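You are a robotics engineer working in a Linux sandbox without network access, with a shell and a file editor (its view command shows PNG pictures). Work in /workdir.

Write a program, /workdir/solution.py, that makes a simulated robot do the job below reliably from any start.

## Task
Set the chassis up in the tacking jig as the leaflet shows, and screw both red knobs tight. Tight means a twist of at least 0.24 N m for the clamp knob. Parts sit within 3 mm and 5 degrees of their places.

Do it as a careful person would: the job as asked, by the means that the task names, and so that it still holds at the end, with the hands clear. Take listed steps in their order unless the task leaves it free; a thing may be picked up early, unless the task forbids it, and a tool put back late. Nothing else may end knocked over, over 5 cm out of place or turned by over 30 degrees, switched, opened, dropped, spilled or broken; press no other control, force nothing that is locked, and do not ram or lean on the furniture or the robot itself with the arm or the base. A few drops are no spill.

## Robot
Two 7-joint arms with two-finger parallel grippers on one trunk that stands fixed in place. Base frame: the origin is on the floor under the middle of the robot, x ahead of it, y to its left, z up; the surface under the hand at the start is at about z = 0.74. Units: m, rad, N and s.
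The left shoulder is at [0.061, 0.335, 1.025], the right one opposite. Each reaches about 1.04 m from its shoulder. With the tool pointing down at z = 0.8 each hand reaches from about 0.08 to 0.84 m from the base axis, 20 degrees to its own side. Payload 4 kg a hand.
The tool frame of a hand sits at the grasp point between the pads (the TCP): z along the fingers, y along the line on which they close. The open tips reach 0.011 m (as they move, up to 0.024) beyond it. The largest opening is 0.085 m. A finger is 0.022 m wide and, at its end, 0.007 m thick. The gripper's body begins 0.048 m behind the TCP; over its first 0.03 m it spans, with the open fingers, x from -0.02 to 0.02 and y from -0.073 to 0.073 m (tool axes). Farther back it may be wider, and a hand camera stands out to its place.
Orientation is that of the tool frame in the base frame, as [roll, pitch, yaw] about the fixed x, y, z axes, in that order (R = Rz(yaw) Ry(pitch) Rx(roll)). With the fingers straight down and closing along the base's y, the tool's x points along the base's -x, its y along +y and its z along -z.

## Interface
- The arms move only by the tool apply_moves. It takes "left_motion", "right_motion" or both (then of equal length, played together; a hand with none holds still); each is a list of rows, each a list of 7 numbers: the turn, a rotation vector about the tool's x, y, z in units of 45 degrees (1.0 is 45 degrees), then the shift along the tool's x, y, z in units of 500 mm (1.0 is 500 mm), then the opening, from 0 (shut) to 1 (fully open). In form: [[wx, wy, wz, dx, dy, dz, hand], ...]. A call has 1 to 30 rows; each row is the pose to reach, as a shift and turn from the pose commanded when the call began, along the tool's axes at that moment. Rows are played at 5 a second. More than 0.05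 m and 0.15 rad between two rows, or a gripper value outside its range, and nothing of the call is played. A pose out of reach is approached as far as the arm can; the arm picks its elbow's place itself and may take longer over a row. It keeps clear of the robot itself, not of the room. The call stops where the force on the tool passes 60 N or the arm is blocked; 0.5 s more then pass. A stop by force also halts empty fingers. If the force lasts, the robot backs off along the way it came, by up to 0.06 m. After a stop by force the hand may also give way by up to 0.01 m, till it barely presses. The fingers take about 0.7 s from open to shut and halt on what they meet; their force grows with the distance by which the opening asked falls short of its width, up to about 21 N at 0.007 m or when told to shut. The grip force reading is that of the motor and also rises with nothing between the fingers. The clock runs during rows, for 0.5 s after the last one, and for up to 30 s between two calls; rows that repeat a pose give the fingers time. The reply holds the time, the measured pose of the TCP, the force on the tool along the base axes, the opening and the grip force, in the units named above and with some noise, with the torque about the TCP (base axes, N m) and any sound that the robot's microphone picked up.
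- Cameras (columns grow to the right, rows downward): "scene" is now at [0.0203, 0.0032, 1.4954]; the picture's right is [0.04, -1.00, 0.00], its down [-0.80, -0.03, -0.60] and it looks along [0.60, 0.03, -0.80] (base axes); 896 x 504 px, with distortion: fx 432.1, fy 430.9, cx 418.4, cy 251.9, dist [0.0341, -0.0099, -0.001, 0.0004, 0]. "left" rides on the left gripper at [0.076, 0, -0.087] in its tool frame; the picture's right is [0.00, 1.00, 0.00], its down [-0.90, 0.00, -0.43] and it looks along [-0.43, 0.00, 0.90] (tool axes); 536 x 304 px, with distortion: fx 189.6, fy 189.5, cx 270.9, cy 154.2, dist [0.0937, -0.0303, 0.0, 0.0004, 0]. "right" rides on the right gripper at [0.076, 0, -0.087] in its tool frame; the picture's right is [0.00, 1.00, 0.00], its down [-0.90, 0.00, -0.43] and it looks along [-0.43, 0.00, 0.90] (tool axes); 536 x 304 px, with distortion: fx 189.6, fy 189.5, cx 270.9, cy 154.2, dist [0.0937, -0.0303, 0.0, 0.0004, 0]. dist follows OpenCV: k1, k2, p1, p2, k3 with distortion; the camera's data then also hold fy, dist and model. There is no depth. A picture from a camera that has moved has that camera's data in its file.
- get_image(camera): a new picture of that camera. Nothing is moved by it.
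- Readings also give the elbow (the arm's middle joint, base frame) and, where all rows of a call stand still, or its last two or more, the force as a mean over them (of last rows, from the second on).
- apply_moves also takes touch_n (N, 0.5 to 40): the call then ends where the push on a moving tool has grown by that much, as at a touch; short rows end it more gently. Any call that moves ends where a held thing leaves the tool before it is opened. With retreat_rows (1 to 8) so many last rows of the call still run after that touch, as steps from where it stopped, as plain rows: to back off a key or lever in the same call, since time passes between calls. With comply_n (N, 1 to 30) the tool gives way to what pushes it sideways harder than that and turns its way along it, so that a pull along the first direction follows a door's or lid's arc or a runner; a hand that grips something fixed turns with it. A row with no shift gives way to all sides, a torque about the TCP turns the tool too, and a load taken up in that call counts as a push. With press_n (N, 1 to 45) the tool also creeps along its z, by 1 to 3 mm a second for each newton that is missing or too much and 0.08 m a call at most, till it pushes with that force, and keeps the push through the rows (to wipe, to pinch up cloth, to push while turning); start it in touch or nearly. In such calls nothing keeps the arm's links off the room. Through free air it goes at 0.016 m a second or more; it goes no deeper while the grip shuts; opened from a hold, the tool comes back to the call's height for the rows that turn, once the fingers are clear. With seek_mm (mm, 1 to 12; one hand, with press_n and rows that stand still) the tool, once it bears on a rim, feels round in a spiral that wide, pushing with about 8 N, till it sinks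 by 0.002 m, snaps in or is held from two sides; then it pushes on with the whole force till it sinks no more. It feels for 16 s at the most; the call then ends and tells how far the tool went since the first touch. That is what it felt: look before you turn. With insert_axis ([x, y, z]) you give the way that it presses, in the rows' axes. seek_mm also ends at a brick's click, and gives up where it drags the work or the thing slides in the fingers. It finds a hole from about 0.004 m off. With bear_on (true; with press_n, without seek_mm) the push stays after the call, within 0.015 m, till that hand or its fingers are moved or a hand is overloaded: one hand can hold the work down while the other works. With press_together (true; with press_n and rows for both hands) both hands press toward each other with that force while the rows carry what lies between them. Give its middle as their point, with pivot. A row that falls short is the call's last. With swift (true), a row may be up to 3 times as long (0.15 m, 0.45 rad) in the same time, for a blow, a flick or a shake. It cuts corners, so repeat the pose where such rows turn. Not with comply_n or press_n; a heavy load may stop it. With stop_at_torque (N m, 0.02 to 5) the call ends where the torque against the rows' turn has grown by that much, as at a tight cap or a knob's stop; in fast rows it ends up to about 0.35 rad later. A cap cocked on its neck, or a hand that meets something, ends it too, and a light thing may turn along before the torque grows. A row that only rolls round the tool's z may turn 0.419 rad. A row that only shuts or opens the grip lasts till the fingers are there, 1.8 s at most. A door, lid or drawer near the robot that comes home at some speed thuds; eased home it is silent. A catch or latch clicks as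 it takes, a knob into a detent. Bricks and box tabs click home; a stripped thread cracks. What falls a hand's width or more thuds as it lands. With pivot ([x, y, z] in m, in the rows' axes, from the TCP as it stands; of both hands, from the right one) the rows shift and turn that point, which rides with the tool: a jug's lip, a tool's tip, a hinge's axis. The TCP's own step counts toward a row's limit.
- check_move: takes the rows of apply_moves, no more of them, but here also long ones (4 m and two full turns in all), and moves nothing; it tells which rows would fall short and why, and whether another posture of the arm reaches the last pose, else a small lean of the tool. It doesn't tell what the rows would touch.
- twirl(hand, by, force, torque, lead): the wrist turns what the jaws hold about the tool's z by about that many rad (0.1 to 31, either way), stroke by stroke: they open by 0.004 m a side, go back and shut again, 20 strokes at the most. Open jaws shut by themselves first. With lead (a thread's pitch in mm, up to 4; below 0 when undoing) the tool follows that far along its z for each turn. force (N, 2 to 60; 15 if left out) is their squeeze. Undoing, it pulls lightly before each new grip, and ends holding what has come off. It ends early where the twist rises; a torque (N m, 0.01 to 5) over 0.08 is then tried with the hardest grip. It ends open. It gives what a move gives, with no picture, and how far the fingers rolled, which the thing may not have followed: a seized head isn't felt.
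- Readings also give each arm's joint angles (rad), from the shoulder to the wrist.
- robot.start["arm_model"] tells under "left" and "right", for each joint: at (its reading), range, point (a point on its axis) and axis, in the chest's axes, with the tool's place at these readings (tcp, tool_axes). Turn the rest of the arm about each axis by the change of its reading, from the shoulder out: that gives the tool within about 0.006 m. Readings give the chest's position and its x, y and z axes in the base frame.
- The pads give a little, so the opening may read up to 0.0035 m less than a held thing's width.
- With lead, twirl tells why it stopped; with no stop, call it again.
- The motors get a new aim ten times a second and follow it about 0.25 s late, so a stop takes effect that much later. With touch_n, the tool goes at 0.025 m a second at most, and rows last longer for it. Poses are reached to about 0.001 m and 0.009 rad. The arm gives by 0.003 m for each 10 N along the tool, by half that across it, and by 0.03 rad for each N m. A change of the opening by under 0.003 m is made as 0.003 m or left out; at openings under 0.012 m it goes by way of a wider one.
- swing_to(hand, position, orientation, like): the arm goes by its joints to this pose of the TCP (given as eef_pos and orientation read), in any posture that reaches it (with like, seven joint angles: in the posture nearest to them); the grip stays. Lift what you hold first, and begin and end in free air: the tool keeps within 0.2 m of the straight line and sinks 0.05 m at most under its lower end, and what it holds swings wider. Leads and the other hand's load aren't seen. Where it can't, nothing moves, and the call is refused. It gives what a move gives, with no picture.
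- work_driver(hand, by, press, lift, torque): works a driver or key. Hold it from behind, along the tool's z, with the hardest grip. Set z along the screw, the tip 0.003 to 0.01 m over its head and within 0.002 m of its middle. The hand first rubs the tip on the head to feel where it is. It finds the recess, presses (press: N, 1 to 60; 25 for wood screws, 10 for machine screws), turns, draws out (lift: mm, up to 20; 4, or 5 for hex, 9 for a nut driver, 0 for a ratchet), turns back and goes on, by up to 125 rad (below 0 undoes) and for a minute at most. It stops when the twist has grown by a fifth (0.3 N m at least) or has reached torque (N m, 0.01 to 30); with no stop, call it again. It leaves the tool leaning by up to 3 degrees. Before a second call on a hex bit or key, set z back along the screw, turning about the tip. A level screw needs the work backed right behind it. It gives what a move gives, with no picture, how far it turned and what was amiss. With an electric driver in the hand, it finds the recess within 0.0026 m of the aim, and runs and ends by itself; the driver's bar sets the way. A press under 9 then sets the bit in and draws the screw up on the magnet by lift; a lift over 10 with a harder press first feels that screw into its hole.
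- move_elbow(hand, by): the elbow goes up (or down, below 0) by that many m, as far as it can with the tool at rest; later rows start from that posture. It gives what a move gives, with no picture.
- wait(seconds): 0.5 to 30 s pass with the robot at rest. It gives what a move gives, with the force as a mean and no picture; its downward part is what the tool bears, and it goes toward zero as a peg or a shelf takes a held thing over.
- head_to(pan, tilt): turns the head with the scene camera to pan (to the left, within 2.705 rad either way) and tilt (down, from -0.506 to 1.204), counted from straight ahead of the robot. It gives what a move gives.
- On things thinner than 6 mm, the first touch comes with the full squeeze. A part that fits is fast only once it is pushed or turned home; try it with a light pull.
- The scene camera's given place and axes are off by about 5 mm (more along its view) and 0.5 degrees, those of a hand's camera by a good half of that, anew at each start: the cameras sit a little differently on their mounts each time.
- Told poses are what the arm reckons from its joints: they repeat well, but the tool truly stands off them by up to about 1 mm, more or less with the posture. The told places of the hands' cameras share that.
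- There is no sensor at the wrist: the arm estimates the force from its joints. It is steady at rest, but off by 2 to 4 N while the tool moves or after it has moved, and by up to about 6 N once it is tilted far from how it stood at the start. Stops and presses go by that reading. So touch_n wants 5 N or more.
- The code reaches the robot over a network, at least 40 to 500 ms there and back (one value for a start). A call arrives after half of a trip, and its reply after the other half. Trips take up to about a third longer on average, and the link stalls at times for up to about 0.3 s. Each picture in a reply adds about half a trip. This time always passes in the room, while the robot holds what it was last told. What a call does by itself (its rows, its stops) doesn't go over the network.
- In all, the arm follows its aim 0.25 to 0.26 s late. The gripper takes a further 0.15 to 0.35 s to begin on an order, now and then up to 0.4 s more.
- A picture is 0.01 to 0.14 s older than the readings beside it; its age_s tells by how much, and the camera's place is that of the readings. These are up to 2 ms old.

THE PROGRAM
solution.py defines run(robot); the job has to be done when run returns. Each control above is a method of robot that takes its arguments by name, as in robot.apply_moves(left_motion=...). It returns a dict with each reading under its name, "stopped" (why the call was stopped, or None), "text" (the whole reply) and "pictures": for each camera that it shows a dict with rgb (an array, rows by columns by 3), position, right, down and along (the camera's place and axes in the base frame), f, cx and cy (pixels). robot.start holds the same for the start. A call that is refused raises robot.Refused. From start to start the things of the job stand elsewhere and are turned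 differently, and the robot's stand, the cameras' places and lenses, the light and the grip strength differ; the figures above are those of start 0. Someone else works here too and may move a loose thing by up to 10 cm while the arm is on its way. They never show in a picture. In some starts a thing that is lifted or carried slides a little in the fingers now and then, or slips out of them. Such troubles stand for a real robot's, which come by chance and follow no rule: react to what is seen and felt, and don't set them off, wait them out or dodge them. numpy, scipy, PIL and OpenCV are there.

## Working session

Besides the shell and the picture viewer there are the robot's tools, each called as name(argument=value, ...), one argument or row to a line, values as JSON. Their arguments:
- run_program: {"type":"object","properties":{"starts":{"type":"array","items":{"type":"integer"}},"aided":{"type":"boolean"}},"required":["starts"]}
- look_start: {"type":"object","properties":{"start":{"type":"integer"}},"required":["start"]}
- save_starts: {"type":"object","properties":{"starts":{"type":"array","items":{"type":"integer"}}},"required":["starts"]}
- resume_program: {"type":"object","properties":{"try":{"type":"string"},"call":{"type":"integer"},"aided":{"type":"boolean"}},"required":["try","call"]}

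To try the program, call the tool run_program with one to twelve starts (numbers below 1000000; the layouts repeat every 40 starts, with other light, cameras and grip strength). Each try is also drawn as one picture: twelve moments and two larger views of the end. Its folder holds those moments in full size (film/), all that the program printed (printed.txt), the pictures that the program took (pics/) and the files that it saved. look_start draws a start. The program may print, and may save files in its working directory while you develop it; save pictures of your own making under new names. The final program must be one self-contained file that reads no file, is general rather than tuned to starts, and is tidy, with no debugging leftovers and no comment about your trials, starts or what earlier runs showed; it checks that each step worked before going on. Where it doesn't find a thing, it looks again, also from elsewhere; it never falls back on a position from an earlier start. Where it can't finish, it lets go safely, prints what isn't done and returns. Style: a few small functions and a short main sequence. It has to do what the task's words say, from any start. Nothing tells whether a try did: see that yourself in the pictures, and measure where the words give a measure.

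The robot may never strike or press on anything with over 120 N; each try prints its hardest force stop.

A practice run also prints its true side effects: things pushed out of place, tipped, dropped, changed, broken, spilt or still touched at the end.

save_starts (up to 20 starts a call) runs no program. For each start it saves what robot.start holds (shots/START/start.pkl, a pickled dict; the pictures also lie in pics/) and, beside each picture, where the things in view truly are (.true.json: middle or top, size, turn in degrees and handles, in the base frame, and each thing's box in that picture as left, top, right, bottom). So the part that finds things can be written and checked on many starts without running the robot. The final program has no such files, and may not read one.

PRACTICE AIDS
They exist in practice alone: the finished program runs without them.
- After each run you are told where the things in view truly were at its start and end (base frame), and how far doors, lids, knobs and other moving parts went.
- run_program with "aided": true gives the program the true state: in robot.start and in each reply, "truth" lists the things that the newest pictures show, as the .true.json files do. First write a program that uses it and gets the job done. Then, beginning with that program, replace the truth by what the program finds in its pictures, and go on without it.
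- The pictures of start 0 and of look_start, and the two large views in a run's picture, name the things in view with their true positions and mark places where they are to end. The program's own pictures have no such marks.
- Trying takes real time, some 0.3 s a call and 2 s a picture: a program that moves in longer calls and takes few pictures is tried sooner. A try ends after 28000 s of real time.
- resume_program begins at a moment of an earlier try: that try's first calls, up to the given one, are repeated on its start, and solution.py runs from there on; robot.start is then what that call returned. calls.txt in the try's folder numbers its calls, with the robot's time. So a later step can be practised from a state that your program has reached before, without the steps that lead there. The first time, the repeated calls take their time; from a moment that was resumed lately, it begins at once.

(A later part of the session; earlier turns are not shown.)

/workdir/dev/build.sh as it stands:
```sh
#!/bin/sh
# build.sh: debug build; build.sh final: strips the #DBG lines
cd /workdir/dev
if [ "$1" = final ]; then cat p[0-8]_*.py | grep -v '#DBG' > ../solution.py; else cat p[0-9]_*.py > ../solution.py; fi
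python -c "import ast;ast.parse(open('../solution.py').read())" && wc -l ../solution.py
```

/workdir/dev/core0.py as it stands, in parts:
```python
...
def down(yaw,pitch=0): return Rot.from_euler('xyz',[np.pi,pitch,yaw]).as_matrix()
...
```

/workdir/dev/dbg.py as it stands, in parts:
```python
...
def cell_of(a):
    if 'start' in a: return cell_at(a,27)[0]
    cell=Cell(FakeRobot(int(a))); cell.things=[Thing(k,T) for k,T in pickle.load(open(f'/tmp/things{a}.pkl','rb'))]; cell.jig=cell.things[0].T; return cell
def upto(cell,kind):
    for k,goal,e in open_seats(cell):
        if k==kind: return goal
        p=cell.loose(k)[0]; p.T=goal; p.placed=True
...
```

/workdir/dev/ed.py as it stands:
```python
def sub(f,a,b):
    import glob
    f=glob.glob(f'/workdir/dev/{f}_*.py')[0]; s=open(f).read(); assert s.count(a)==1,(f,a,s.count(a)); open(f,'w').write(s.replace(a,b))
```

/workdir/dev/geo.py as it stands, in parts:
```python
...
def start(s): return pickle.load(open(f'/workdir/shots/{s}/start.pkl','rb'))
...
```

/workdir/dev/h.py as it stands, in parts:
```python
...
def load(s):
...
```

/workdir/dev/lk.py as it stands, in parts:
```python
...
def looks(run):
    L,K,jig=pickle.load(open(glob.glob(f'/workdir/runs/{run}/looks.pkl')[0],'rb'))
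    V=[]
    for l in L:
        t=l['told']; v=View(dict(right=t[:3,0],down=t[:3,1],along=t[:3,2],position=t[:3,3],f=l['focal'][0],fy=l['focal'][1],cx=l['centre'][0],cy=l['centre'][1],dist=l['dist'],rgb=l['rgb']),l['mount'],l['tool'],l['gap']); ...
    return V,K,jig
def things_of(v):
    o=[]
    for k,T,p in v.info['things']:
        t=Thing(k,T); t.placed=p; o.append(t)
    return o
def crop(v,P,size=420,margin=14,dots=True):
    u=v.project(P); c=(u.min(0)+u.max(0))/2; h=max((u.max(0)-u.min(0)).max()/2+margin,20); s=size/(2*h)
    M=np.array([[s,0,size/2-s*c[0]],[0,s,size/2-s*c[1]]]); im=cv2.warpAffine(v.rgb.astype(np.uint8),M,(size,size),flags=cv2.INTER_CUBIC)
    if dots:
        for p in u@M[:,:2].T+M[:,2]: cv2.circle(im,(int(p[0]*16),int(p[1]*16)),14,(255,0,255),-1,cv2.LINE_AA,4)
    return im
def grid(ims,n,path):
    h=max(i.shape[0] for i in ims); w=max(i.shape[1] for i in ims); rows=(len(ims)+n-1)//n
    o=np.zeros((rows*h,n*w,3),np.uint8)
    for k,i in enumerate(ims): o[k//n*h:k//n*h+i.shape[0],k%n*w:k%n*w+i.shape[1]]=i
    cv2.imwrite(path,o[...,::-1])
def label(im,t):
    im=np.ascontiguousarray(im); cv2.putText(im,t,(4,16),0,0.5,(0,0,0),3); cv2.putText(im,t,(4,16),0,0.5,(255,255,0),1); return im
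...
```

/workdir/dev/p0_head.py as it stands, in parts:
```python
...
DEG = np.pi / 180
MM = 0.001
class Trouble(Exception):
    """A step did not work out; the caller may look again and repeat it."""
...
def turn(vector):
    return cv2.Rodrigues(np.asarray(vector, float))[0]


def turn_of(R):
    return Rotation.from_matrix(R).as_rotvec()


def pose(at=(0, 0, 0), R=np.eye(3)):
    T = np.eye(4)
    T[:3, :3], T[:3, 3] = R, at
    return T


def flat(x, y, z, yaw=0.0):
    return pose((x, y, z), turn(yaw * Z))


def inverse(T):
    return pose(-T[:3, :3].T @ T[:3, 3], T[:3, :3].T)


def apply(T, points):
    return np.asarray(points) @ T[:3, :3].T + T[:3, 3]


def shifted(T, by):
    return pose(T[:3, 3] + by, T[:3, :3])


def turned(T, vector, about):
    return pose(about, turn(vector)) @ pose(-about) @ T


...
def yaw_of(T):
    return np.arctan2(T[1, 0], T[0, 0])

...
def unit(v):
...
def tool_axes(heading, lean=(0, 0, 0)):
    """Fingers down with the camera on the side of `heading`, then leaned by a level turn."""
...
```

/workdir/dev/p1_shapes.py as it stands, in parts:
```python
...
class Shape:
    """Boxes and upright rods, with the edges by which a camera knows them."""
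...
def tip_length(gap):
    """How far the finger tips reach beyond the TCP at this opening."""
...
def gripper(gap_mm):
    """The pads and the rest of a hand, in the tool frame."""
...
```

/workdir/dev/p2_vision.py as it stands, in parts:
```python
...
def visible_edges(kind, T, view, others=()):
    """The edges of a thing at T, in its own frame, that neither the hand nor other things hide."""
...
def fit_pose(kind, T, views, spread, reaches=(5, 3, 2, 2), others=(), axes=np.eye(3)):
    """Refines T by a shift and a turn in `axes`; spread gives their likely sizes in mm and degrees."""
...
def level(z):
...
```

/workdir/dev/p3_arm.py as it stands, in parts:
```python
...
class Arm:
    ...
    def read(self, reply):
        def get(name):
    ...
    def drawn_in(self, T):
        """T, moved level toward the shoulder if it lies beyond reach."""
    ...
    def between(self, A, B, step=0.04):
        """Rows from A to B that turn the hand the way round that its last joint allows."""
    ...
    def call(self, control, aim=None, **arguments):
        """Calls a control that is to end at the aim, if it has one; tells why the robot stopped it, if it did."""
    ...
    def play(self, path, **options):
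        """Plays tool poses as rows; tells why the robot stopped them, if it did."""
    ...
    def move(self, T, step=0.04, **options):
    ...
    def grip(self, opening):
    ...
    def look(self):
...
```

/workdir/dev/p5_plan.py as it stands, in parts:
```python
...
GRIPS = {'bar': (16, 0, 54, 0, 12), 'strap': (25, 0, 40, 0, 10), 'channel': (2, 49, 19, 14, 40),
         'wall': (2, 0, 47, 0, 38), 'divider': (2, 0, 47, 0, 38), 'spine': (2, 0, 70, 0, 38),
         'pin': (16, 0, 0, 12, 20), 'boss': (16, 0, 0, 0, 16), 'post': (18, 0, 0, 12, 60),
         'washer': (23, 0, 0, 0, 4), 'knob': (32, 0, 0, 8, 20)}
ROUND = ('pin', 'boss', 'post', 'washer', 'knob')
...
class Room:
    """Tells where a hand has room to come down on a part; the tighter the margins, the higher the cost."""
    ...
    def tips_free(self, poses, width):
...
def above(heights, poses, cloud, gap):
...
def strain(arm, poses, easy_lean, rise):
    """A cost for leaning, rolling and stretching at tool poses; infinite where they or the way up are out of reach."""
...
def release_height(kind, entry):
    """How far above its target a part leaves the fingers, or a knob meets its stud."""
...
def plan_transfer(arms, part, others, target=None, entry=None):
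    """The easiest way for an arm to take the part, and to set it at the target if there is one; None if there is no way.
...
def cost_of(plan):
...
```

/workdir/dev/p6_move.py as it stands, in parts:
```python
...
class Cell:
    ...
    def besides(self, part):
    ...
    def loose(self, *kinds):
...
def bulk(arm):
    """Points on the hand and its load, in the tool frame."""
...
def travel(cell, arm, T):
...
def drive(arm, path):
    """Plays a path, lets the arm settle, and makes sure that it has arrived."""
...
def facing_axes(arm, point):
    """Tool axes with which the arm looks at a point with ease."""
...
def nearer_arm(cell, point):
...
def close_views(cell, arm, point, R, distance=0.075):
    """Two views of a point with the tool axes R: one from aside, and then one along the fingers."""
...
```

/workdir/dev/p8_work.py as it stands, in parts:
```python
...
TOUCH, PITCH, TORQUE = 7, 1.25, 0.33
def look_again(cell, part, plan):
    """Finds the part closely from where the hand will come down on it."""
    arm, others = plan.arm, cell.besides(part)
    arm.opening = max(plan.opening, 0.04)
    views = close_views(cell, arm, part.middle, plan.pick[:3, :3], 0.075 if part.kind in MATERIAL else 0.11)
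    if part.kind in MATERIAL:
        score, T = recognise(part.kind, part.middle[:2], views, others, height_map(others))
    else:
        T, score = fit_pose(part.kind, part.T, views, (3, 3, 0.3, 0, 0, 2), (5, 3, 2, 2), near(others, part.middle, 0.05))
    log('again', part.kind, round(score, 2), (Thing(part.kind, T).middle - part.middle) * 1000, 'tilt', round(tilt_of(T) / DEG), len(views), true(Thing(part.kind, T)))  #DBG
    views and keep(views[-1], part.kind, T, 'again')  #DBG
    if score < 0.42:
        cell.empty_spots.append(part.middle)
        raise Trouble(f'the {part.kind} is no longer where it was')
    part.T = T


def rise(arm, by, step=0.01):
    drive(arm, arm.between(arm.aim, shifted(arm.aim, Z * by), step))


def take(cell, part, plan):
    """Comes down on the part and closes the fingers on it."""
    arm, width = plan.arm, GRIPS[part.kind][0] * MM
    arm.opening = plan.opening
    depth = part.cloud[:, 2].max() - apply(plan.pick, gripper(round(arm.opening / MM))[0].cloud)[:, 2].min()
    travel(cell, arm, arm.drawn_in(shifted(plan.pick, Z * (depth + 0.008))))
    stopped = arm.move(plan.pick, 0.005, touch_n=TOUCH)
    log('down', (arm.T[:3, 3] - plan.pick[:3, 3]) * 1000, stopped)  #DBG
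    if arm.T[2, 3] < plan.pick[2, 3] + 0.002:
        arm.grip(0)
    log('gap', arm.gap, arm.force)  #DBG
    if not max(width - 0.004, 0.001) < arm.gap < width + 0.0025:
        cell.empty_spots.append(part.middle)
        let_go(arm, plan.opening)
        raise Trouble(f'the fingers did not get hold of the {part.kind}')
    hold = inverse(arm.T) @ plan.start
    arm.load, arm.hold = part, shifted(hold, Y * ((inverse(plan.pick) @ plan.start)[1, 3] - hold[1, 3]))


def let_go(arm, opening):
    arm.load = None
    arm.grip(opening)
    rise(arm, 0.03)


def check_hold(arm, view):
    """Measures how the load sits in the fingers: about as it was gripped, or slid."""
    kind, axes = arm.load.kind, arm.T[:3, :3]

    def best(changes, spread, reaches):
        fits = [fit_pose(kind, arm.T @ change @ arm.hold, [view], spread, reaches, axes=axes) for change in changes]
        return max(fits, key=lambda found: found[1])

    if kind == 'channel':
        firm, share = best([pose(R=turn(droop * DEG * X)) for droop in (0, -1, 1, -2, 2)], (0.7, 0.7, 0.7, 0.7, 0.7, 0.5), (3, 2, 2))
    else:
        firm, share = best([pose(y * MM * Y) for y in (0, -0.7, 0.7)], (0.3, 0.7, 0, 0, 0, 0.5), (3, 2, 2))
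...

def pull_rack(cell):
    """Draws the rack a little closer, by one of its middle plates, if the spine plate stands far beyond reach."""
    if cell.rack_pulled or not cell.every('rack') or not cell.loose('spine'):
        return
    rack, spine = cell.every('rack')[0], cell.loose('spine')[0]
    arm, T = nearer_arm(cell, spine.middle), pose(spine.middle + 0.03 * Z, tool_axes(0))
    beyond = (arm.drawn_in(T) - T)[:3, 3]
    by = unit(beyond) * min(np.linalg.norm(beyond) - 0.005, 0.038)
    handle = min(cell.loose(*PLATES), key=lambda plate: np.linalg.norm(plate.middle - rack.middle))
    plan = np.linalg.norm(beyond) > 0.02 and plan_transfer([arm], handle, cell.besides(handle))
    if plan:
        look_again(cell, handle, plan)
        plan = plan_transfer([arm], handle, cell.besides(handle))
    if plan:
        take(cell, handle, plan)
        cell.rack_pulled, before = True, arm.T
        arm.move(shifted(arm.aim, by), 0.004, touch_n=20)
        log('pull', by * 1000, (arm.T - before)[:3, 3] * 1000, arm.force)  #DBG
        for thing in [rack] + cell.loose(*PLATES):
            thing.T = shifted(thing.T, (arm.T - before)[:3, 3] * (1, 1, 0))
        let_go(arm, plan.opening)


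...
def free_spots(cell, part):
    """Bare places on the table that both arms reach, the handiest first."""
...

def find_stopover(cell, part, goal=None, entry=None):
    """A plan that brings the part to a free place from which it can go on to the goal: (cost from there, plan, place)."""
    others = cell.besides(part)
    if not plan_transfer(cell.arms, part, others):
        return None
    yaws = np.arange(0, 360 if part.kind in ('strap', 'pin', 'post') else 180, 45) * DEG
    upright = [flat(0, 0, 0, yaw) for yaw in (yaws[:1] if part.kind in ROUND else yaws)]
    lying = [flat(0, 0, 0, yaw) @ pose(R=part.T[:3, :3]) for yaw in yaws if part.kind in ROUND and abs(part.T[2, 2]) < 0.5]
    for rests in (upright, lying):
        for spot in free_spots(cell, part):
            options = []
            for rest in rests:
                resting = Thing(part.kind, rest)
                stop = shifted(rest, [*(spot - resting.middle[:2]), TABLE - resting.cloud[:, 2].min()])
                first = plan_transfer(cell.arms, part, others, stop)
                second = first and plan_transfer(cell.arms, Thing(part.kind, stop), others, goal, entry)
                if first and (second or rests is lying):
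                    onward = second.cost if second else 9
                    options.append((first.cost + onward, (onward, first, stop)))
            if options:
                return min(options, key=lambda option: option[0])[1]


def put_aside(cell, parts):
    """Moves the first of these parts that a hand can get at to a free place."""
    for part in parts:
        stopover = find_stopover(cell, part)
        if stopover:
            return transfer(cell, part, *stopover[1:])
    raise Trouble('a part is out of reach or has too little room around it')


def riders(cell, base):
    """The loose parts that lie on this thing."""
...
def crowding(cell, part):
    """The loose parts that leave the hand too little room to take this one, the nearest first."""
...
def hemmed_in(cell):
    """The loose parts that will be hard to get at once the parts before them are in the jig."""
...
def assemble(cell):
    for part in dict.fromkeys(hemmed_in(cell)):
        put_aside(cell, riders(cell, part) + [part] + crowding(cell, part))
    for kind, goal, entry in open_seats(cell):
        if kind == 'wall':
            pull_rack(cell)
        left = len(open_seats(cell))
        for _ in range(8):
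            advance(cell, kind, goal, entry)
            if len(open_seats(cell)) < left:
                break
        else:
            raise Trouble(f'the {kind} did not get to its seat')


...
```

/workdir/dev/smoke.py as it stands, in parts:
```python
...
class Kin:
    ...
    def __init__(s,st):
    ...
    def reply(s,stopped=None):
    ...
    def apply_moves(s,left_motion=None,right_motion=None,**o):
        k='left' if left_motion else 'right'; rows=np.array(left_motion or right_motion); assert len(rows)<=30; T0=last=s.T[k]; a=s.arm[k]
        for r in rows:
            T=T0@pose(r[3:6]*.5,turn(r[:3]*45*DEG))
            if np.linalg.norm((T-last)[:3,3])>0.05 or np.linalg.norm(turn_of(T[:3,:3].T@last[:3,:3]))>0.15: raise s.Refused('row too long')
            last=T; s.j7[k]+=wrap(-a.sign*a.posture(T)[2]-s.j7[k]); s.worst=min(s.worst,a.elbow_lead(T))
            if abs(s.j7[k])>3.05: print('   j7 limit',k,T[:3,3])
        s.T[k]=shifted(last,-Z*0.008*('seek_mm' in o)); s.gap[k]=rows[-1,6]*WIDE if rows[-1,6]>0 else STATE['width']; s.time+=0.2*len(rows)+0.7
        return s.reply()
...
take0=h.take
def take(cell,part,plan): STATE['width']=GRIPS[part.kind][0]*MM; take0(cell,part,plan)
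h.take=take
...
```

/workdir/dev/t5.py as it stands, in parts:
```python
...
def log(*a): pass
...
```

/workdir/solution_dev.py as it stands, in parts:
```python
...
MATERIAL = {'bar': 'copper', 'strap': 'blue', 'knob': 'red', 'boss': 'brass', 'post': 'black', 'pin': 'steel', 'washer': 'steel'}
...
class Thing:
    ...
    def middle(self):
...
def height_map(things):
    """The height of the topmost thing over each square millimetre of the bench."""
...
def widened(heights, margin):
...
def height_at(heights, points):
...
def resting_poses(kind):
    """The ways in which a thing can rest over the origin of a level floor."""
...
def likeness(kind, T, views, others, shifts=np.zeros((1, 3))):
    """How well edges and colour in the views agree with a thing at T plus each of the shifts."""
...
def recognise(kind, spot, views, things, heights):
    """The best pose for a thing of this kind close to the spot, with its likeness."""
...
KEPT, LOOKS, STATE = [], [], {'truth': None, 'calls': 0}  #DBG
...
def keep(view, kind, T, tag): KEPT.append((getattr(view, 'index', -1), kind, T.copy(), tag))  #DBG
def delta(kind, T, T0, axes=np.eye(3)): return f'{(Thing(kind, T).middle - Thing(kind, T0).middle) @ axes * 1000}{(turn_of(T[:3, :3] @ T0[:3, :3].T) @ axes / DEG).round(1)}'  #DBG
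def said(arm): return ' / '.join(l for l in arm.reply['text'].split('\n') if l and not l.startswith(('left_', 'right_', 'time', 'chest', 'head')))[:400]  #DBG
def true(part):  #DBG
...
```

```bash
cd /workdir/dev; cat > /tmp/e2.py <<'EOF'
from ed import sub
# ---- planning
sub('p5', '''ROUND = ('pin', 'boss', 'post', 'washer', 'knob')
MOVABLE = ('bar', 'strap', 'pin', 'boss', 'post', 'knob', 'channel')
PLATES = ('wall', 'divider', 'spine')
Plan = collections.namedtuple('Plan', 'arm start opening cost pick place', defaults=[None])
''', '''SIDE_GRIPS = {'bar': (12, -6, 54, -8, 8), 'strap': (10, -5, 40, -12.5, 12.5), **dict.fromkeys(PLATES, (38, -19, 47, -1, 1))}
MOVABLE = ('bar', 'strap', 'pin', 'boss', 'post', 'knob', 'channel')
Plan = collections.namedtuple('Plan', 'arm start width opening cost pick place', defaults=[None])
''')
sub('p5', '''@functools.cache
def grips(kind):
    """Tool poses in the part's frame that hold it, each with a cost for a small or lopsided hold."""
    width, plane, half, foot, top = np.array(GRIPS[kind]) * MM
''', '''def grip_sizes(kind, on_side):
    return np.array((SIDE_GRIPS if on_side else GRIPS)[kind]) * MM


@functools.cache
def grips(kind, on_side):
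    """Tool poses in the part's frame that hold it, each with a cost for a small or lopsided hold."""
    width, plane, half, foot, top = grip_sizes(kind, on_side)
    upright = pose(R=turn(-90 * DEG * on_side * X))
    if on_side and kind in PLATES:  # at one end, which leaves the middle free for the other hand
        return upright @ [pose((0.041, plane, foot + 2 * MM + tip_length(width)), tool_axes(side)) for side in (0, np.pi)], np.zeros(2)
''')
sub('p5', '''    poses, costs, most = [], [], 135 if kind in ROUND else 60
''', '''    poses, costs, most = [], [], 180 if kind == 'knob' else 135 if kind in ROUND else 60
    balance = 0.006 if kind in PLATES else 0.04
''')
sub('p5', '''(lopsided / 0.04) ** 2''', '''(lopsided / balance) ** 2''')
sub('p5', '''    return np.array(poses), np.array(costs)
''', '''    return upright @ np.array(poses), np.array(costs)
''')
sub('p5', '''    def __init__(self, others, part):
        around, with_part = height_map(others), height_map(others + [part])
''', '''    def __init__(self, others, part, other_hand=None):
        self.other_hand = None if other_hand is None else KDTree(other_hand)
        around, with_part = height_map(others), height_map(others + [part])
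''')
sub('p5', '''        return above(self.maps[0][0], poses, tips, MM)
''', '''        return above(self.maps[0][0], poses, tips, 0.9 * MM)
''')
sub('p5', '''        for for_pads, for_rest, cost in self.maps:
            free[free] = above(for_pads, poses[free], pads, MM) & ''', '''        if self.other_hand is not None:
            free = np.array([self.other_hand.query(apply(T, np.vstack([pads, rest.cloud])))[0].min() > 0.009 for T in poses])
        for for_pads, for_rest, cost in self.maps:
            free[free] = above(for_pads, poses[free], pads, 0.9 * MM) & ''')
sub('p5', '''    width, _, _, foot, top = np.array(GRIPS[part.kind]) * MM
    yield part.T, width, 0
    if part.kind == 'spine':
''', '''    width, _, _, foot, top = grip_sizes(part.kind, part.on_side)
    yield part.T, width, 0
    if part.kind == 'spine' and not part.on_side:
''')
sub('p5', '''    elif part.kind in ('bar', 'strap') or (part.kind in ROUND and abs(part.T[2, 2]) < 0.5):
        pivot = apply(part.T, Z * (foot + top) / 2)
''', '''    elif part.kind in ('bar', 'strap') or (part.kind in ('pin', 'post') and abs(part.T[2, 2]) < 0.5):
        pivot = apply(part.T, Z * (foot + top) / 2) if part.kind in ROUND else part.middle
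''')
sub('p5', '''def plan_transfer(arms, part, others, target=None, entry=None):''', '''def plan_transfer(arms, part, others, target=None, entry=None, other_hand=None):''')
sub('p5', '''    kind, width, floor = part.kind, GRIPS[part.kind][0] * MM, height_map(others)
    poses, costs = grips(kind)
''', '''    kind, width, floor = part.kind, grip_sizes(part.kind, part.on_side)[0], height_map(others)
    poses, costs = grips(kind, part.on_side)
''')
sub('p5', '''    best, room = None, Room(others, part)''', '''    best, room = None, Room(others, part, other_hand)''')
sub('p5', '''best = Plan(arm, start, opening, *found)''', '''best = Plan(arm, start, width, opening, *found)''')
sub('p0', '''from scipy.spatial.transform import Rotation''', '''from scipy.spatial import KDTree
from scipy.spatial.transform import Rotation''')
sub('p1', '''SHAPES = {
''', '''ROUND, PLATES = ('pin', 'boss', 'post', 'washer', 'knob'), ('wall', 'divider', 'spine')
SHAPES = {
''')
sub('p4', '''    @property
    def cloud(self):
        return apply(self.T, SHAPES[self.kind].cloud)
''', '''    @property
    def cloud(self):
        return apply(self.T, SHAPES[self.kind].cloud)

    @property
    def on_side(self):
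        return self.kind in ('bar', 'strap') + PLATES and bool(abs(self.T[2, 1]) > 0.7)
''')
EOF
PYTHONPATH=. python /tmp/e2.py
python - <<'EOF'
s=open('/workdir/dev/p8_work.py').read()
a=s.index('def rise(arm'); b=s.index('def pull_rack(')
new='''def rise(arm, by, step=0.01):
    drive(arm, arm.between(arm.aim, shifted(arm.aim, Z * by), step))


def close_on(arm, part, plan):
    """Shuts the fingers; tells whether they hold the part, which is then the arm's load."""
    arm.grip(0)
    log('gap', arm.gap, arm.force)  #DBG
    if max(plan.width - 2.5 * MM, MM) < arm.gap < plan.width + 2 * MM:
        hold = inverse(arm.T) @ plan.start
        arm.load, arm.hold = part, shifted(hold, Y * ((inverse(plan.pick) @ plan.start)[1, 3] - hold[1, 3]))
    return arm.load is part


def take(cell, part, plan):
    """Comes down on the part and closes the fingers on it; for a flat plate they go on down to the floor."""
    arm, to_floor = plan.arm, 0.007 * (part.on_side and part.kind in PLATES)
    arm.opening = plan.opening
    depth = part.cloud[:, 2].max() - apply(plan.pick, gripper(round(arm.opening / MM))[0].cloud)[:, 2].min()
    travel(cell, arm, arm.drawn_in(shifted(plan.pick, Z * (depth + 0.008))))
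    stopped = arm.move(shifted(plan.pick, -Z * to_floor), 0.005, touch_n=TOUCH)
    log('down', (arm.T[:3, 3] - plan.pick[:3, 3]) * 1000, stopped)  #DBG
    if arm.T[2, 3] > plan.pick[2, 3] + 0.002 or not close_on(arm, part, plan):
        cell.empty_spots.append(part.middle)
        let_go(arm, plan.opening)
        raise Trouble(f'the fingers did not get hold of the {part.kind}')


def let_go(arm, opening):
    """Opens the fingers and takes them up, or back if one of them is under the part."""
    arm.load = None
    arm.grip(opening)
    away = -0.05 * arm.aim[:3, 2] if abs(arm.aim[2, 1]) > 0.5 else 0.03 * Z
    drive(arm, arm.between(arm.aim, shifted(arm.aim, away), 0.01))


def check_hold(arm, view):
    """Measures how the load sits in the fingers, as far as the hand's own camera can tell."""
    kind, axes = arm.load.kind, arm.T[:3, :3]
    if kind == 'channel':
        guesses, spread = [pose(R=turn(droop * DEG * X)) for droop in (0, -1, 1, -2, 2)], (0.7, 0.7, 0.7, 0.7, 0.7, 0.5)
    else:
        guesses, spread = [pose(y * MM * Y) for y in (0, -0.7, 0.7)], (0.3, 0.7, 0, 0, 0, 0.5)
    fits = [fit_pose(kind, arm.T @ guess @ arm.hold, [view], spread, (3, 2, 2), axes=axes) for guess in guesses]
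    T, share = max(fits, key=lambda found: found[1])
    log('hold', round(share, 2), delta(kind, T, arm.T @ arm.hold, axes), arm.gap, true(Thing(kind, T)))  #DBG
    keep(view, kind, T, 'hold')  #DBG
    if share > 0.4:
        arm.hold = inverse(arm.T) @ T


def line_up(cell, arm, target, entry):
    """Brings the load just over its way in; gives the target as this arm sees it there."""
    jig, views = cell.jig, []
    for height in (entry + 0.03, entry + 0.006):
        T = arm.drawn_in(shifted(jig @ inverse(cell.jig) @ target, Z * height) @ inverse(arm.hold))
        drive(arm, arm.between(arm.aim, T, 0.01)) if views else travel(cell, arm, T)
        views.append(arm.look())
        check_hold(arm, views[-1])
        hiding = [thing for thing in cell.things if thing.placed] + [Thing(arm.load.kind, arm.T @ arm.hold)]
        jig, share = fit_pose('jig', cell.jig, views, (2, 2, 0.7, 0.1, 0.1, 0.3), (5, 3, 2, 2), hiding)
        log('jig', round(share, 2), (jig @ inverse(cell.jig) @ target - target)[:3, 3] * 1000, (yaw_of(jig) - yaw_of(cell.jig)) / DEG)  #DBG
    return jig @ inverse(cell.jig) @ target


def lower(arm, target, start, beyond=2.5 * MM, touch=TOUCH):
    """Lowers the load from `start` above the target until it touches; gives how far above the target it then is."""
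    T = target @ inverse(arm.hold)
    drive(arm, arm.between(arm.aim, arm.drawn_in(shifted(T, Z * start)), 0.005))
    stopped = arm.move(shifted(T, -Z * beyond), 0.003, touch_n=touch)
    log('lower', (arm.T @ arm.hold - target)[:3, 3] * 1000, turn_of(arm.T[:3, :3] @ T[:3, :3].T) / DEG, arm.force, bool(stopped))  #DBG
    return arm.T[2, 3] - T[2, 3]


def feel_in(arm, target):
    arm.play([arm.aim] * 3, press_n=10, seek_mm=3, insert_axis=(-arm.aim[2, :3]).tolist())
    log('seek', (arm.T @ arm.hold - target)[:3, 3] * 1000, arm.force, arm.reply['stopped'])  #DBG
    return (arm.T @ arm.hold - target)[2, 3]


def lay_bar(arm, target):
    """Dips one end of a bar into its pocket, draws it against the pocket's end, and lets the other end down."""
    lead = target[:3, 0] * np.copysign(1, inverse(arm.hold)[0, 3])
    dipped = shifted(turned(target, 3 * DEG * np.cross(Z, lead), target[:3, 3] + 0.055 * lead), -0.004 * lead)
    if lower(arm, dipped, 0.007) > 1.7 * MM:
        feel_in(arm, dipped)
    stopped = arm.move(shifted(arm.aim, 0.012 * lead), 0.002, touch_n=10)
    off = (arm.T @ arm.hold - target)[:3, 3] @ lead
    log('draw', off * 1000, arm.force, bool(stopped))  #DBG
    target = shifted(target, lead * np.clip(off - 0.3 * MM, -0.003, 0.003))
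    lower(arm, target, 0.002)
    return feel_in(arm, target)


def stand_aside(cell, arm, target):
    """Stands the load on a bare place of the table, about as it is to stand at the target, and presses it level."""
    stops = np.array([resting(arm.load.kind, turn(yaw * DEG * Z) @ target[:3, :3], spot)
                      for spot in free_spots(cell, arm.load) for yaw in range(0, 360, 45)])
    tools, heights = stops @ inverse(arm.hold), widened(height_map(cell.besides(arm.load)), 0.008)
    stop = stops[np.argmin(strain(arm, tools, 45 * DEG, 0.03) + 20 * ~above(heights, tools, bulk(arm), -3 * MM))]
    travel(cell, arm, arm.drawn_in(shifted(stop, Z * 0.025) @ inverse(arm.hold)))
    short = lower(arm, stop, 0.025, 0.012, 14)
    arm.load.T, arm.hold = stop, inverse(arm.T) @ shifted(arm.T @ arm.hold, -Z * short)


def insert(cell, arm, target, entry):
    """Brings the load to its seat and lowers it home, feeling for the way in where it sticks."""
    kind = arm.load.kind
    home = -4 * MM if kind == 'knob' else 2.5 * MM if kind == 'bar' else 4.5 * MM
    for attempt in range(4 if kind in PLATES else 2):
        if attempt and kind in PLATES:
            stand_aside(cell, arm, target)
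        aim = line_up(cell, arm, target, entry)
        short = lay_bar(arm, aim) if kind == 'bar' else lower(arm, aim, entry + 0.003)
        for _ in range(2):
            if short > min(home, 2.5 * MM):
                short = feel_in(arm, aim)
        if short < home:
            return
        rise(arm, entry + 0.01 - short, 0.005)
    raise Trouble(f'the {kind} did not go into its seat')


def set_down(cell, arm, target):
    travel(cell, arm, arm.drawn_in(shifted(target, Z * 0.025) @ inverse(arm.hold)))
    lower(arm, target, 0.012)


def screw_tight(arm):
    """Turns the knob in the fingers down its stud until the twist has risen to the torque."""
    arm.load = None
    for _ in range(5):
        stopped = arm.call('twirl', hand=arm.side, by=31, lead=PITCH, torque=TORQUE)
        log('twirl', arm.T[:3, 3] * 1000, arm.joints[6], arm.gap, stopped, said(arm))  #DBG
        if stopped and 'torque asked' in stopped:
            return
    raise Trouble('the knob does not get tight')


def press_on(cell, point, heading):
    """Presses shut fingers on the top of what stands at the point; gives how much higher it is than it should be."""
    heights = height_map(cell.things)
    crowded, rest = widened(heights, 0.005), gripper(0)[1].cloud
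    tip = np.stack(np.meshgrid(np.arange(-10, 11) * MM, np.arange(-6, 7) * MM, tip_length(0)), -1).reshape(-1, 3)
    for arm in sorted(cell.arms, key=lambda arm: arm.parked):
        outward = np.cross(unit((point - arm.shoulder) * (1, 1, 0)), Z)
        options = [pose(point, tool_axes(heading + side, lean * DEG * outward)) @ pose(-tip_length(0) * Z)
                   for lean in range(0, 40, 5) for side in (0, np.pi)]
        options = np.array([shifted(T, Z * (height_at(heights, apply(T, tip)) - apply(T, tip)[:, 2]).max()) for T in options])
        costs = np.where(above(crowded, options, rest, 0.008), strain(arm, options, 30 * DEG, 0.02), np.inf)
        if costs.min() < np.inf:
            T, arm.opening = options[costs.argmin()], 0
            travel(cell, arm, shifted(T, Z * 0.02))
            arm.move(shifted(T, -Z * 0.008), 0.003, touch_n=10)
            excess = arm.T[2, 3] - T[2, 3]
            rise(arm, 0.02 - excess)
            return excess
    raise Trouble('a part is out of reach')


def press_home(cell, part):
    """Presses both ends of a bar or plate home and feels whether they are; if not, it counts as loose again."""
    arm_length = 0.035 if part.kind in ('wall', 'divider') else 0.046
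    ends = apply(part.T, [(s * arm_length, 0, SHAPES[part.kind].height) for s in (1, -1)])
    for _ in range(2):
        excess = np.array([press_on(cell, end, yaw_of(part.T) + 90 * DEG) for end in ends])
        log('PRESS', part.kind, excess * 1000, true(part))  #DBG
        if abs(excess).max() < (2 if part.kind == 'bar' else 2.7) * MM:
            return
    part.placed = False
    part.T = shifted(turned(part.T, np.arctan2(excess[1] - excess[0], 2 * arm_length) * part.T[:3, 1], ends.mean(0)), Z * excess.mean())
    log('UNSEATED', part.kind)  #DBG
    if excess.min() < -3 * MM:
        raise Trouble(f'the {part.kind} is not in its seat')


def check_seat(cell, arm, part):
    """Looks whether a part that has been let go is in its seat; if not, it counts as loose again."""
    kind, seat = part.kind, part.T
    others = [thing for thing in cell.besides(part) if thing.placed or thing.kind == 'jig']
    arm.opening = max(arm.opening, 0.04)
    for axes in (arm.aim[:3, :3], turn(50 * DEG * arm.sign * Z) @ facing_axes(arm, part.middle)):
        views = close_views(cell, arm, part.middle, axes, 0.09)
        firm, share = fit_pose(kind, seat, views, (0.7, 0.7, 0.5, 0.5, 0.5, 0.5), (3, 2, 2), others)
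        free, better = fit_pose(kind, seat, views, (3, 3, 3, 4, 4, 4), (6, 4, 3, 2, 2), others)
        log('SEAT', kind, round(share, 2), delta(kind, firm, seat), '|', round(better, 2), delta(kind, free, seat), true(part))  #DBG
        views and keep(views[-1], kind, free, 'seat')  #DBG
        if share > max(0.5, better - 0.2) and np.linalg.norm((firm - seat)[:3, 3]) < 3 * MM:
            return
    part.T, part.placed = free, False
    log('UNSEATED', kind)  #DBG
    if better < 0.5:
        raise Trouble(f'the {kind} is not in its seat')


def deliver(cell, plan, target, entry):
    """Takes the load to a target on the table or, with an entry height, to its seat in the jig."""
    arm, part, aim = plan.arm, plan.arm.load, plan.place @ inverse(plan.pick) @ plan.start
    try:
        rise(arm, 0.02, 0.005)
        insert(cell, arm, aim, entry - release_height(part.kind, entry)) if entry else set_down(cell, arm, aim)
        if entry and part.kind == 'knob':
            screw_tight(arm)
        part.T, part.placed = target, bool(entry)
    except Trouble:
        if arm.load:
            stand_aside(cell, arm, aim)
        raise
    finally:
        let_go(arm, plan.opening)
    if entry:
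        press_home(cell, part) if part.kind in ('bar',) + PLATES else check_seat(cell, arm, part)


def pick_up(cell, part, plan, target=None, entry=None):
    """Takes the part as a close look shows it; gives the plan for that, or None if it lies less handily than thought."""
    look_again(cell, part, plan)
    planned, plan = plan.cost, plan_transfer([plan.arm], part, cell.besides(part), target, entry)
    if cost_of(plan) < planned + 1.5:
        log('PLAN', part.kind, plan.arm.side, round(plan.cost, 2), 'lean', np.arcsin([plan.pick[2, 0], (plan.pick if target is None else plan.place)[2, 0]]) / DEG, 'head', round(yaw_of(plan.pick) / DEG), (inverse(plan.start) @ plan.pick @ pose(Z * tip_length(plan.width)))[:3, 3] * 1000, 'swing', round(np.linalg.norm(turn_of(plan.start[:3, :3].T @ part.T[:3, :3])) / DEG), 'from', part.middle, 'to', target is not None and target[:3, 3], 'seat' if entry else 'stop', plan.arm.reply['time'])  #DBG
        take(cell, part, plan)
        return plan


def transfer(cell, part, plan, target, entry=None):
    plan = pick_up(cell, part, plan, target, entry)
    if plan:
        deliver(cell, plan, target, entry)


'''
s=s[:a]+new+s[b:]
s=s.replace('''    if plan:
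        look_again(cell, handle, plan)
        plan = plan_transfer([arm], handle, cell.besides(handle))
    if plan:
        take(cell, handle, plan)
        cell.rack_pulled''','''    plan = plan and pick_up(cell, handle, plan)
    if plan:
        cell.rack_pulled''')
a=s.index('def find_stopover('); b=s.index('def put_aside(')
s=s[:a]+'''def stopover_tilts(part):
    """The tilts at which a part may be put down on its way: a long one on its side is tipped over to fall flat."""
    if part.on_side:
        return [40 * DEG]
    overturned = part.T[2, 2] < 0.5 and (part.kind == 'knob' or part.T[2, 2] > -0.5)
    return [0, 90 * DEG] if part.kind in ROUND and overturned else [0]


def find_stopover(cell, part, goal=None, entry=None):
    """A plan that brings the part to a free place from which it can go on to the goal: (cost from there, plan, place)."""
    kind, others = part.kind, cell.besides(part)
    if not plan_transfer(cell.arms, part, others):
        return None
    for spot in free_spots(cell, part):
        options = []
        for tilt in stopover_tilts(part):
            for yaw in headings(kind, tilt, 45):
                stop, upright = (resting(kind, turn(yaw * Z) @ turn(t * X), spot) for t in (tilt, 0))
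                first = plan_transfer(cell.arms, part, others, stop)
                if first and tilt > 45 * DEG:
                    onward = 1 + cost_of(plan_transfer(cell.arms, Thing(kind, stop), others, upright))
                else:
                    onward = cost_of(first and plan_transfer(cell.arms, Thing(kind, upright), others, goal, entry))
                if onward < cost_of(None):
                    options.append((first.cost + onward, (onward, first, stop)))
        if options:
            return min(options, key=lambda option: option[0])[1]


'''+s[b:]
s=s.replace('''    for part in dict.fromkeys(hemmed_in(cell)):
        put_aside(cell, riders(cell, part) + [part] + crowding(cell, part))
''','''    for _ in range(6):
        part = next(hemmed_in(cell), None)
        if part is None:
            break
        put_aside(cell, riders(cell, part) + [part] + crowding(cell, part))
''')
s=s.replace('''    if score < 0.42:
        cell.empty_spots''','''    if score < (0.42 if part.kind in MATERIAL else 0.55):
        cell.empty_spots''')
open('/workdir/dev/p8_work.py','w').write(s)
EOF
cat > /tmp/e3.py <<'EOF'
from ed import sub
sub('p4', '''def resting_poses(kind):
    """The ways in which a thing can rest over the origin of a level floor."""
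    shape = SHAPES[kind]
    turns = {'bar': range(0, 180, 6), 'strap': range(0, 360, 8)}.get(kind, [0])
    axes = [turn(yaw * DEG * Z) for yaw in turns]
    if kind in ('pin', 'boss', 'post'):
        axes += [turn(yaw * DEG * Z) @ turn(90 * DEG * Y) for yaw in range(0, 180 if kind == 'boss' else 360, 15)]
    return [pose(-R @ shape.middle * (1, 1, 0) - Z * (shape.cloud @ R[2]).min(), R) for R in axes]
''', '''def headings(kind, tilt, step):
    """The yaws in which a thing looks different when it is tilted by that much about its x axis."""
    if kind in ROUND and abs(np.sin(tilt)) < 0.1:
        return [0]
    either_way = kind in ('bar', 'boss', 'channel') and abs(np.sin(2 * tilt)) < 0.1
    return np.arange(0, 180 if either_way else 360, step) * DEG


def resting(kind, R, spot, floor=TABLE):
    """The pose with the axes R in which a thing rests on a level floor with its middle over the spot."""
    shape = SHAPES[kind]
    return pose(np.append(spot, floor - (shape.cloud @ R[2]).min()) - R @ shape.middle * (1, 1, 0), R)
''')
sub('p4', '''    for rest in resting_poses(kind):
        T = shifted(rest, [*spot, floors[0]])
        shifts = np.vstack([apply(flat(0, 0, floor - floors[0], np.arctan2(-T[0, 1], T[1, 1])), grid) for floor in floors])
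        score = likeness(kind, T, views, [], shifts)
        found.append((score.max(), shifted(T, shifts[score.argmax()])))
''', '''    for tilt in np.array(RESTS[kind]) * DEG:
        for yaw in headings(kind, tilt, 15 if kind in ROUND else 6):
            T = resting(kind, turn(yaw * Z) @ turn(tilt * X), spot, floors[0])
            shifts = np.vstack([apply(flat(0, 0, floor - floors[0], yaw), grid) for floor in floors])
            score = likeness(kind, T, views, [], shifts)
            found.append((score.max(), shifted(T, shifts[score.argmax()])))
''')
sub('p4', '''TABLE = 0.74
''', '''# The tilts about its x axis at which a thing can rest on a level floor, in degrees.
RESTS = {'bar': (0, 90), 'strap': (0, 90), 'knob': (0, 47, 90, 180), 'boss': (0, 90), 'post': (0, 90), 'pin': (0, 90, 102),
         'washer': (0,)}
TABLE = 0.74
''')
sub('p7', '''                arm = nearer_arm(cell, part.middle)
                close = close_views(cell, arm, part.middle, facing_axes(arm, part.middle), 0.11)
                score, part.T = recognise(kind, part.middle[:2], close, cell.things, heights)
''', '''                arm = nearer_arm(cell, part.middle)
                with contextlib.suppress(Trouble):
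                    close = close_views(cell, arm, part.middle, facing_axes(arm, part.middle), 0.11)
                    score, part.T = recognise(kind, part.middle[:2], close, cell.things, heights)
''')
sub('p7', '''if share > 0.35]''', '''if share > 0.5]''')
EOF
PYTHONPATH=. python /tmp/e3.py; ./build.sh; sed -i "s/STATE\['width'\]=GRIPS\[part.kind\]\[0\]\*MM/STATE['width']=plan.width/; s/rows\[-1,6\]\*WIDE if rows\[-1,6\]>0 else STATE\['width'\]/rows[-1,6]*WIDE if rows[-1,6]>0 else STATE['width']/" smoke.py
python - <<'EOF'
s=open('/workdir/dev/smoke.py').read()
s=s.replace("s.T[k]=shifted(last,-Z*0.008*('seek_mm' in o));","s.T[k]=shifted(last,-Z*0.004*('seek_mm' in o)+Z*0.008*(o.get('touch_n')==10 and not STATE['cell'].arms[k=='right'].load));")
open('/workdir/dev/smoke.py','w').write(s)
EOF
V=1 python t5.py 0 | grep -E 'wall|div|spine|TROU'; python smoke.py 0 5
```

```text
1618 ../solution.py
  wall left cost 4.18 lean -0 0 swing 0 from [0.64  0.367 0.767] to [0.621 0.123 0.77 ] tilt 0 SEAT 1.5s
  wall left cost 3.84 lean 37 38 swing 0 from [0.655 0.401 0.767] to [ 0.621 -0.021  0.77 ] tilt 0 SEAT 1.1s
  divider left cost 0.06 lean -0 0 swing 0 from [0.609 0.297 0.767] to [0.621 0.075 0.77 ] tilt 0 SEAT 0.6s
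  divider left cost 0.07 lean -0 0 swing 0 from [0.625 0.332 0.767] to [0.621 0.027 0.77 ] tilt 0 SEAT 0.2s
  spine left cost 0.19 lean -0 0 swing 0 from [0.708 0.314 0.767] to [0.621 0.051 0.77 ] tilt 0 SEAT 1.2s
0 The chassis is set up and both knobs are tight.
   sim 1013 calls 425 lead 0.03 cpu 30 stops 4
5 The chassis is set up and both knobs are tight.
   sim 1042 calls 439 lead 0.027 cpu 45 stops 6
```

```bash
cd /workdir/dev; cat > /tmp/w.py <<'EOF'
from dbg import *
cell=cell_of('0'); goal=upto(cell,'wall'); part=cell.loose('wall')[0]; others=cell.besides(part)
poses,costs=grips('wall',False); room=Room(others,Thing('wall',goal)); tools=goal@poses
ok=room.tips_free(tools,0.002); 
for op in (0.014,0.012):
    c=np.full(len(poses),np.inf); idx=np.where(ok&(costs<3))[0]
    c[idx]=np.concatenate([room.cost(tools[idx[k:k+200]],0.002,op) for k in range(0,len(idx),200)])
    pitch=(np.arcsin(poses[:,2,0])/DEG).round(); tip=poses[:,:3,3]+poses[:,:3,2]*tip_length(0.002)
    for p in np.unique(pitch):
        if p<0: continue
        out=[]
        for lvl in (0,0.7,4):
            m=(pitch==p)&(c==lvl)
            if m.any(): k=np.where(m)[0][costs[m].argmin()]; out.append(f'room {lvl} grip {costs[k]:.2f} tip {(tip[k]*1000).round()}')
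        print(op,p,out)
EOF
PYTHONPATH=. python /tmp/w.py
```

```text
Traceback (most recent call last):
  File "/tmp/w.py", line 1, in <module>
    from dbg import *
  File "/workdir/dev/dbg.py", line 1, in <module>
    from lk import *
  File "/workdir/dev/lk.py", line 1, in <module>
    from h import *
  File "/workdir/dev/h.py", line 3, in <module>
    from show import sheet
  File "/workdir/dev/show.py", line 1, in <module>
    import sys,pickle,numpy as np,cv2
ModuleNotFoundError: No module named 'cv2'
```

```bash
cd /workdir/dev; echo $PYTHONPATH; cat > py.sh <<'EOF'
#!/bin/sh
PYTHONPATH=/workdir/dev:$PYTHONPATH python "$@"
EOF
chmod +x py.sh; ./py.sh /tmp/w.py
```

```text
0.014 0.0 ['room 4 grip 0.16 tip [ 0.  0. 19.]']
0.014 4.0 ['room 4 grip 0.48 tip [ 4.  0. 19.]']
0.014 7.0 ['room 4 grip 1.00 tip [ 4.  0. 19.]']
0.014 15.0 ['room 4 grip 1.18 tip [-4.  0. 31.]']
0.014 22.0 ['room 4 grip 0.76 tip [ 0.  0. 19.]']
0.014 30.0 ['room 0.7 grip 2.83 tip [-4.  0. 25.]', 'room 4 grip 0.28 tip [ 4.  0. 19.]']
0.014 38.0 ['room 0 grip 1.67 tip [ 0.  0. 25.]', 'room 0.7 grip 0.52 tip [ 4.  0. 22.]', 'room 4 grip 0.06 tip [ 8.  0. 19.]']
0.014 45.0 ['room 0 grip 0.86 tip [ 4.  0. 28.]', 'room 0.7 grip 0.16 tip [ 8.  0. 22.]', 'room 4 grip 0.05 tip [12.  0. 16.]']
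0.014 52.0 ['room 0 grip 0.79 tip [ 8.  0. 31.]', 'room 0.7 grip 0.12 tip [-12.   0.  25.]', 'room 4 grip 0.06 tip [12.  0. 22.]']
0.014 60.0 ['room 0.7 grip 0.52 tip [12.  0. 31.]', 'room 4 grip 0.09 tip [-16.   0.  22.]']
0.012 0.0 ['room 4 grip 1.14 tip [ 0.  0. 31.]']
0.012 4.0 ['room 4 grip 1.14 tip [ 0.  0. 31.]']
0.012 7.0 ['room 4 grip 1.15 tip [ 0.  0. 31.]']
0.012 15.0 ['room 4 grip 1.18 tip [-4.  0. 31.]']
0.012 22.0 ['room 4 grip 1.09 tip [ 4.  0. 31.]']
0.012 30.0 ['room 0.7 grip 1.18 tip [ 0.  0. 22.]', 'room 4 grip 0.28 tip [ 4.  0. 19.]']
0.012 38.0 ['room 0 grip 1.67 tip [ 0.  0. 25.]', 'room 0.7 grip 0.52 tip [ 4.  0. 22.]', 'room 4 grip 0.06 tip [ 8.  0. 19.]']
0.012 45.0 ['room 0 grip 0.86 tip [ 4.  0. 28.]', 'room 0.7 grip 0.16 tip [ 8.  0. 22.]', 'room 4 grip 0.05 tip [12.  0. 16.]']
0.012 52.0 ['room 0 grip 0.79 tip [ 8.  0. 31.]', 'room 0.7 grip 0.12 tip [-12.   0.  25.]', 'room 4 grip 0.06 tip [12.  0. 22.]']
0.012 60.0 ['room 0.7 grip 0.52 tip [12.  0. 31.]', 'room 4 grip 0.09 tip [-16.   0.  22.]']
```

```bash
cd /workdir/dev; cat > /tmp/e4.py <<'EOF'
from ed import sub
sub('p5','balance = 0.006 if','balance = 0.011 if')
sub('p1','Shape(rest, spacing=10)','Shape(rest, spacing=7.5)')
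EOF
./py.sh /tmp/e4.py; ./py.sh /tmp/w.py | grep ^0.014; cat > /tmp/w2.py <<'EOF'
from dbg import *
print([len(s.cloud) for s in gripper(14)])
for a in STARTS:
    cell=cell_of(str(a)); out=[]
    for k in range(2):
        goal=upto(cell,'wall'); part=min(cell.loose('wall'),key=lambda p:np.linalg.norm(p.middle-goal[:3,3])); t0=time.time()
        plan=plan_transfer(cell.arms,part,cell.besides(part),goal,0.038)
        out.append(f"{plan.arm.side} {plan.cost:.1f} lean {np.arcsin(plan.pick[2,0])/DEG:.0f} op {plan.opening*1000:.0f} tip {((inverse(plan.start) @ plan.pick @ pose(Z * tip_length(plan.width)))[:3, 3] * 1000).round()} {time.time()-t0:.0f}s" if plan else 'NONE')
        part.T=goal; part.placed=True
    print(a,out)
EOF
./py.sh /tmp/w2.py
```

```text
0.014 0.0 ['room 4 grip 1.14 tip [ 0.  0. 31.]']
0.014 4.0 ['room 4 grip 1.14 tip [ 0.  0. 31.]']
0.014 7.0 ['room 4 grip 1.14 tip [ 0.  0. 31.]']
0.014 15.0 ['room 0.7 grip 2.02 tip [-12.   0.  19.]', 'room 4 grip 1.13 tip [-4.  0. 31.]']
0.014 22.0 ['room 0 grip 2.45 tip [-12.   0.  19.]', 'room 0.7 grip 1.47 tip [-8.  0. 19.]', 'room 4 grip 0.75 tip [-4.  0. 19.]']
0.014 30.0 ['room 0 grip 1.80 tip [-8.  0. 22.]', 'room 0.7 grip 1.01 tip [-4.  0. 22.]', 'room 4 grip 0.13 tip [ 4.  0. 19.]']
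0.014 38.0 ['room 0 grip 0.63 tip [ 0.  0. 22.]', 'room 0.7 grip 0.23 tip [ 4.  0. 19.]', 'room 4 grip 0.05 tip [ 8.  0. 19.]']
0.014 45.0 ['room 0 grip 0.58 tip [ 4.  0. 28.]', 'room 0.7 grip 0.09 tip [ 8.  0. 22.]', 'room 4 grip 0.05 tip [12.  0. 16.]']
0.014 52.0 ['room 0 grip 0.75 tip [ 8.  0. 31.]', 'room 0.7 grip 0.11 tip [12.  0. 25.]', 'room 4 grip 0.05 tip [12.  0. 22.]']
0.014 60.0 ['room 0.7 grip 0.52 tip [12.  0. 31.]', 'room 4 grip 0.06 tip [-16.   0.  22.]']
[472, 4114]
0 ['left 3.1 lean 22 op 14 tip [-8. -0. 19.] 2s', 'left 3.1 lean 22 op 14 tip [-8.  0. 19.] 2s']
5 ['left 3.2 lean 15 op 14 tip [-12.   0.  22.] 2s', 'left 3.1 lean 22 op 14 tip [-8. -0. 19.] 2s']
7 ['right 2.7 lean 30 op 14 tip [-0.  0. 19.] 2s', 'left 3.1 lean 22 op 14 tip [-8.  0. 19.] 2s']
9 ['left 3.2 lean 15 op 14 tip [-12.   0.  22.] 2s', 'left 3.1 lean 23 op 14 tip [-8.  0. 19.] 2s']
10 ['left 3.0 lean 23 op 14 tip [-8. -0. 19.] 1s', 'left 3.0 lean 23 op 14 tip [-8.  0. 19.] 1s']
15 ['left 3.2 lean 15 op 14 tip [-12.   0.  22.] 1s', 'left 3.1 lean 15 op 14 tip [-12.  -0.  19.] 1s']
18 ['left 3.0 lean 22 op 14 tip [-8.  0. 19.] 1s', 'left 3.0 lean 22 op 14 tip [-8. -0. 19.] 1s']
22 ['left 3.0 lean 23 op 14 tip [-8.  0. 19.] 1s', 'left 3.0 lean 23 op 14 tip [-8. -0. 19.] 1s']
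24 ['left 3.0 lean 23 op 14 tip [-8. -0. 19.] 1s', 'left 3.0 lean 23 op 14 tip [-8. -0. 19.] 1s']
25 ['left 3.2 lean 15 op 14 tip [-12.  -0.  22.] 1s', 'left 3.1 lean 22 op 14 tip [-8. -0. 22.] 2s']
26 ['left 3.0 lean 22 op 14 tip [-8.  0. 19.] 1s', 'left 3.0 lean 22 op 14 tip [-8.  0. 19.] 1s']
38 ['left 3.2 lean 15 op 14 tip [-12.  -0.  22.] 1s', 'left 3.1 lean 15 op 14 tip [-12.  -0.  19.] 1s']
39 ['left 3.2 lean 15 op 14 tip [-12.   0.  22.] 1s', 'left 3.1 lean 15 op 14 tip [-12.   0.  19.] 1s']
```

```bash
cd /workdir/dev; cat > /tmp/c.py <<'EOF'
from lk import *
V,K,jig=looks('016_start9')
ims=[]
for i in (111,125,126,137):
    v=V[i-1]; ch=[t for t in things_of(v) if t.kind=='channel'][0]
    ims.append(label(crop(v,apply(ch.T,visible_edges('channel',ch.T,v)[:,:3]),700,dots=i==126),str(i)))
grid(ims,2,'/workdir/v/a.png')
EOF
./py.sh /tmp/c.py
```

```text
(no output)
```

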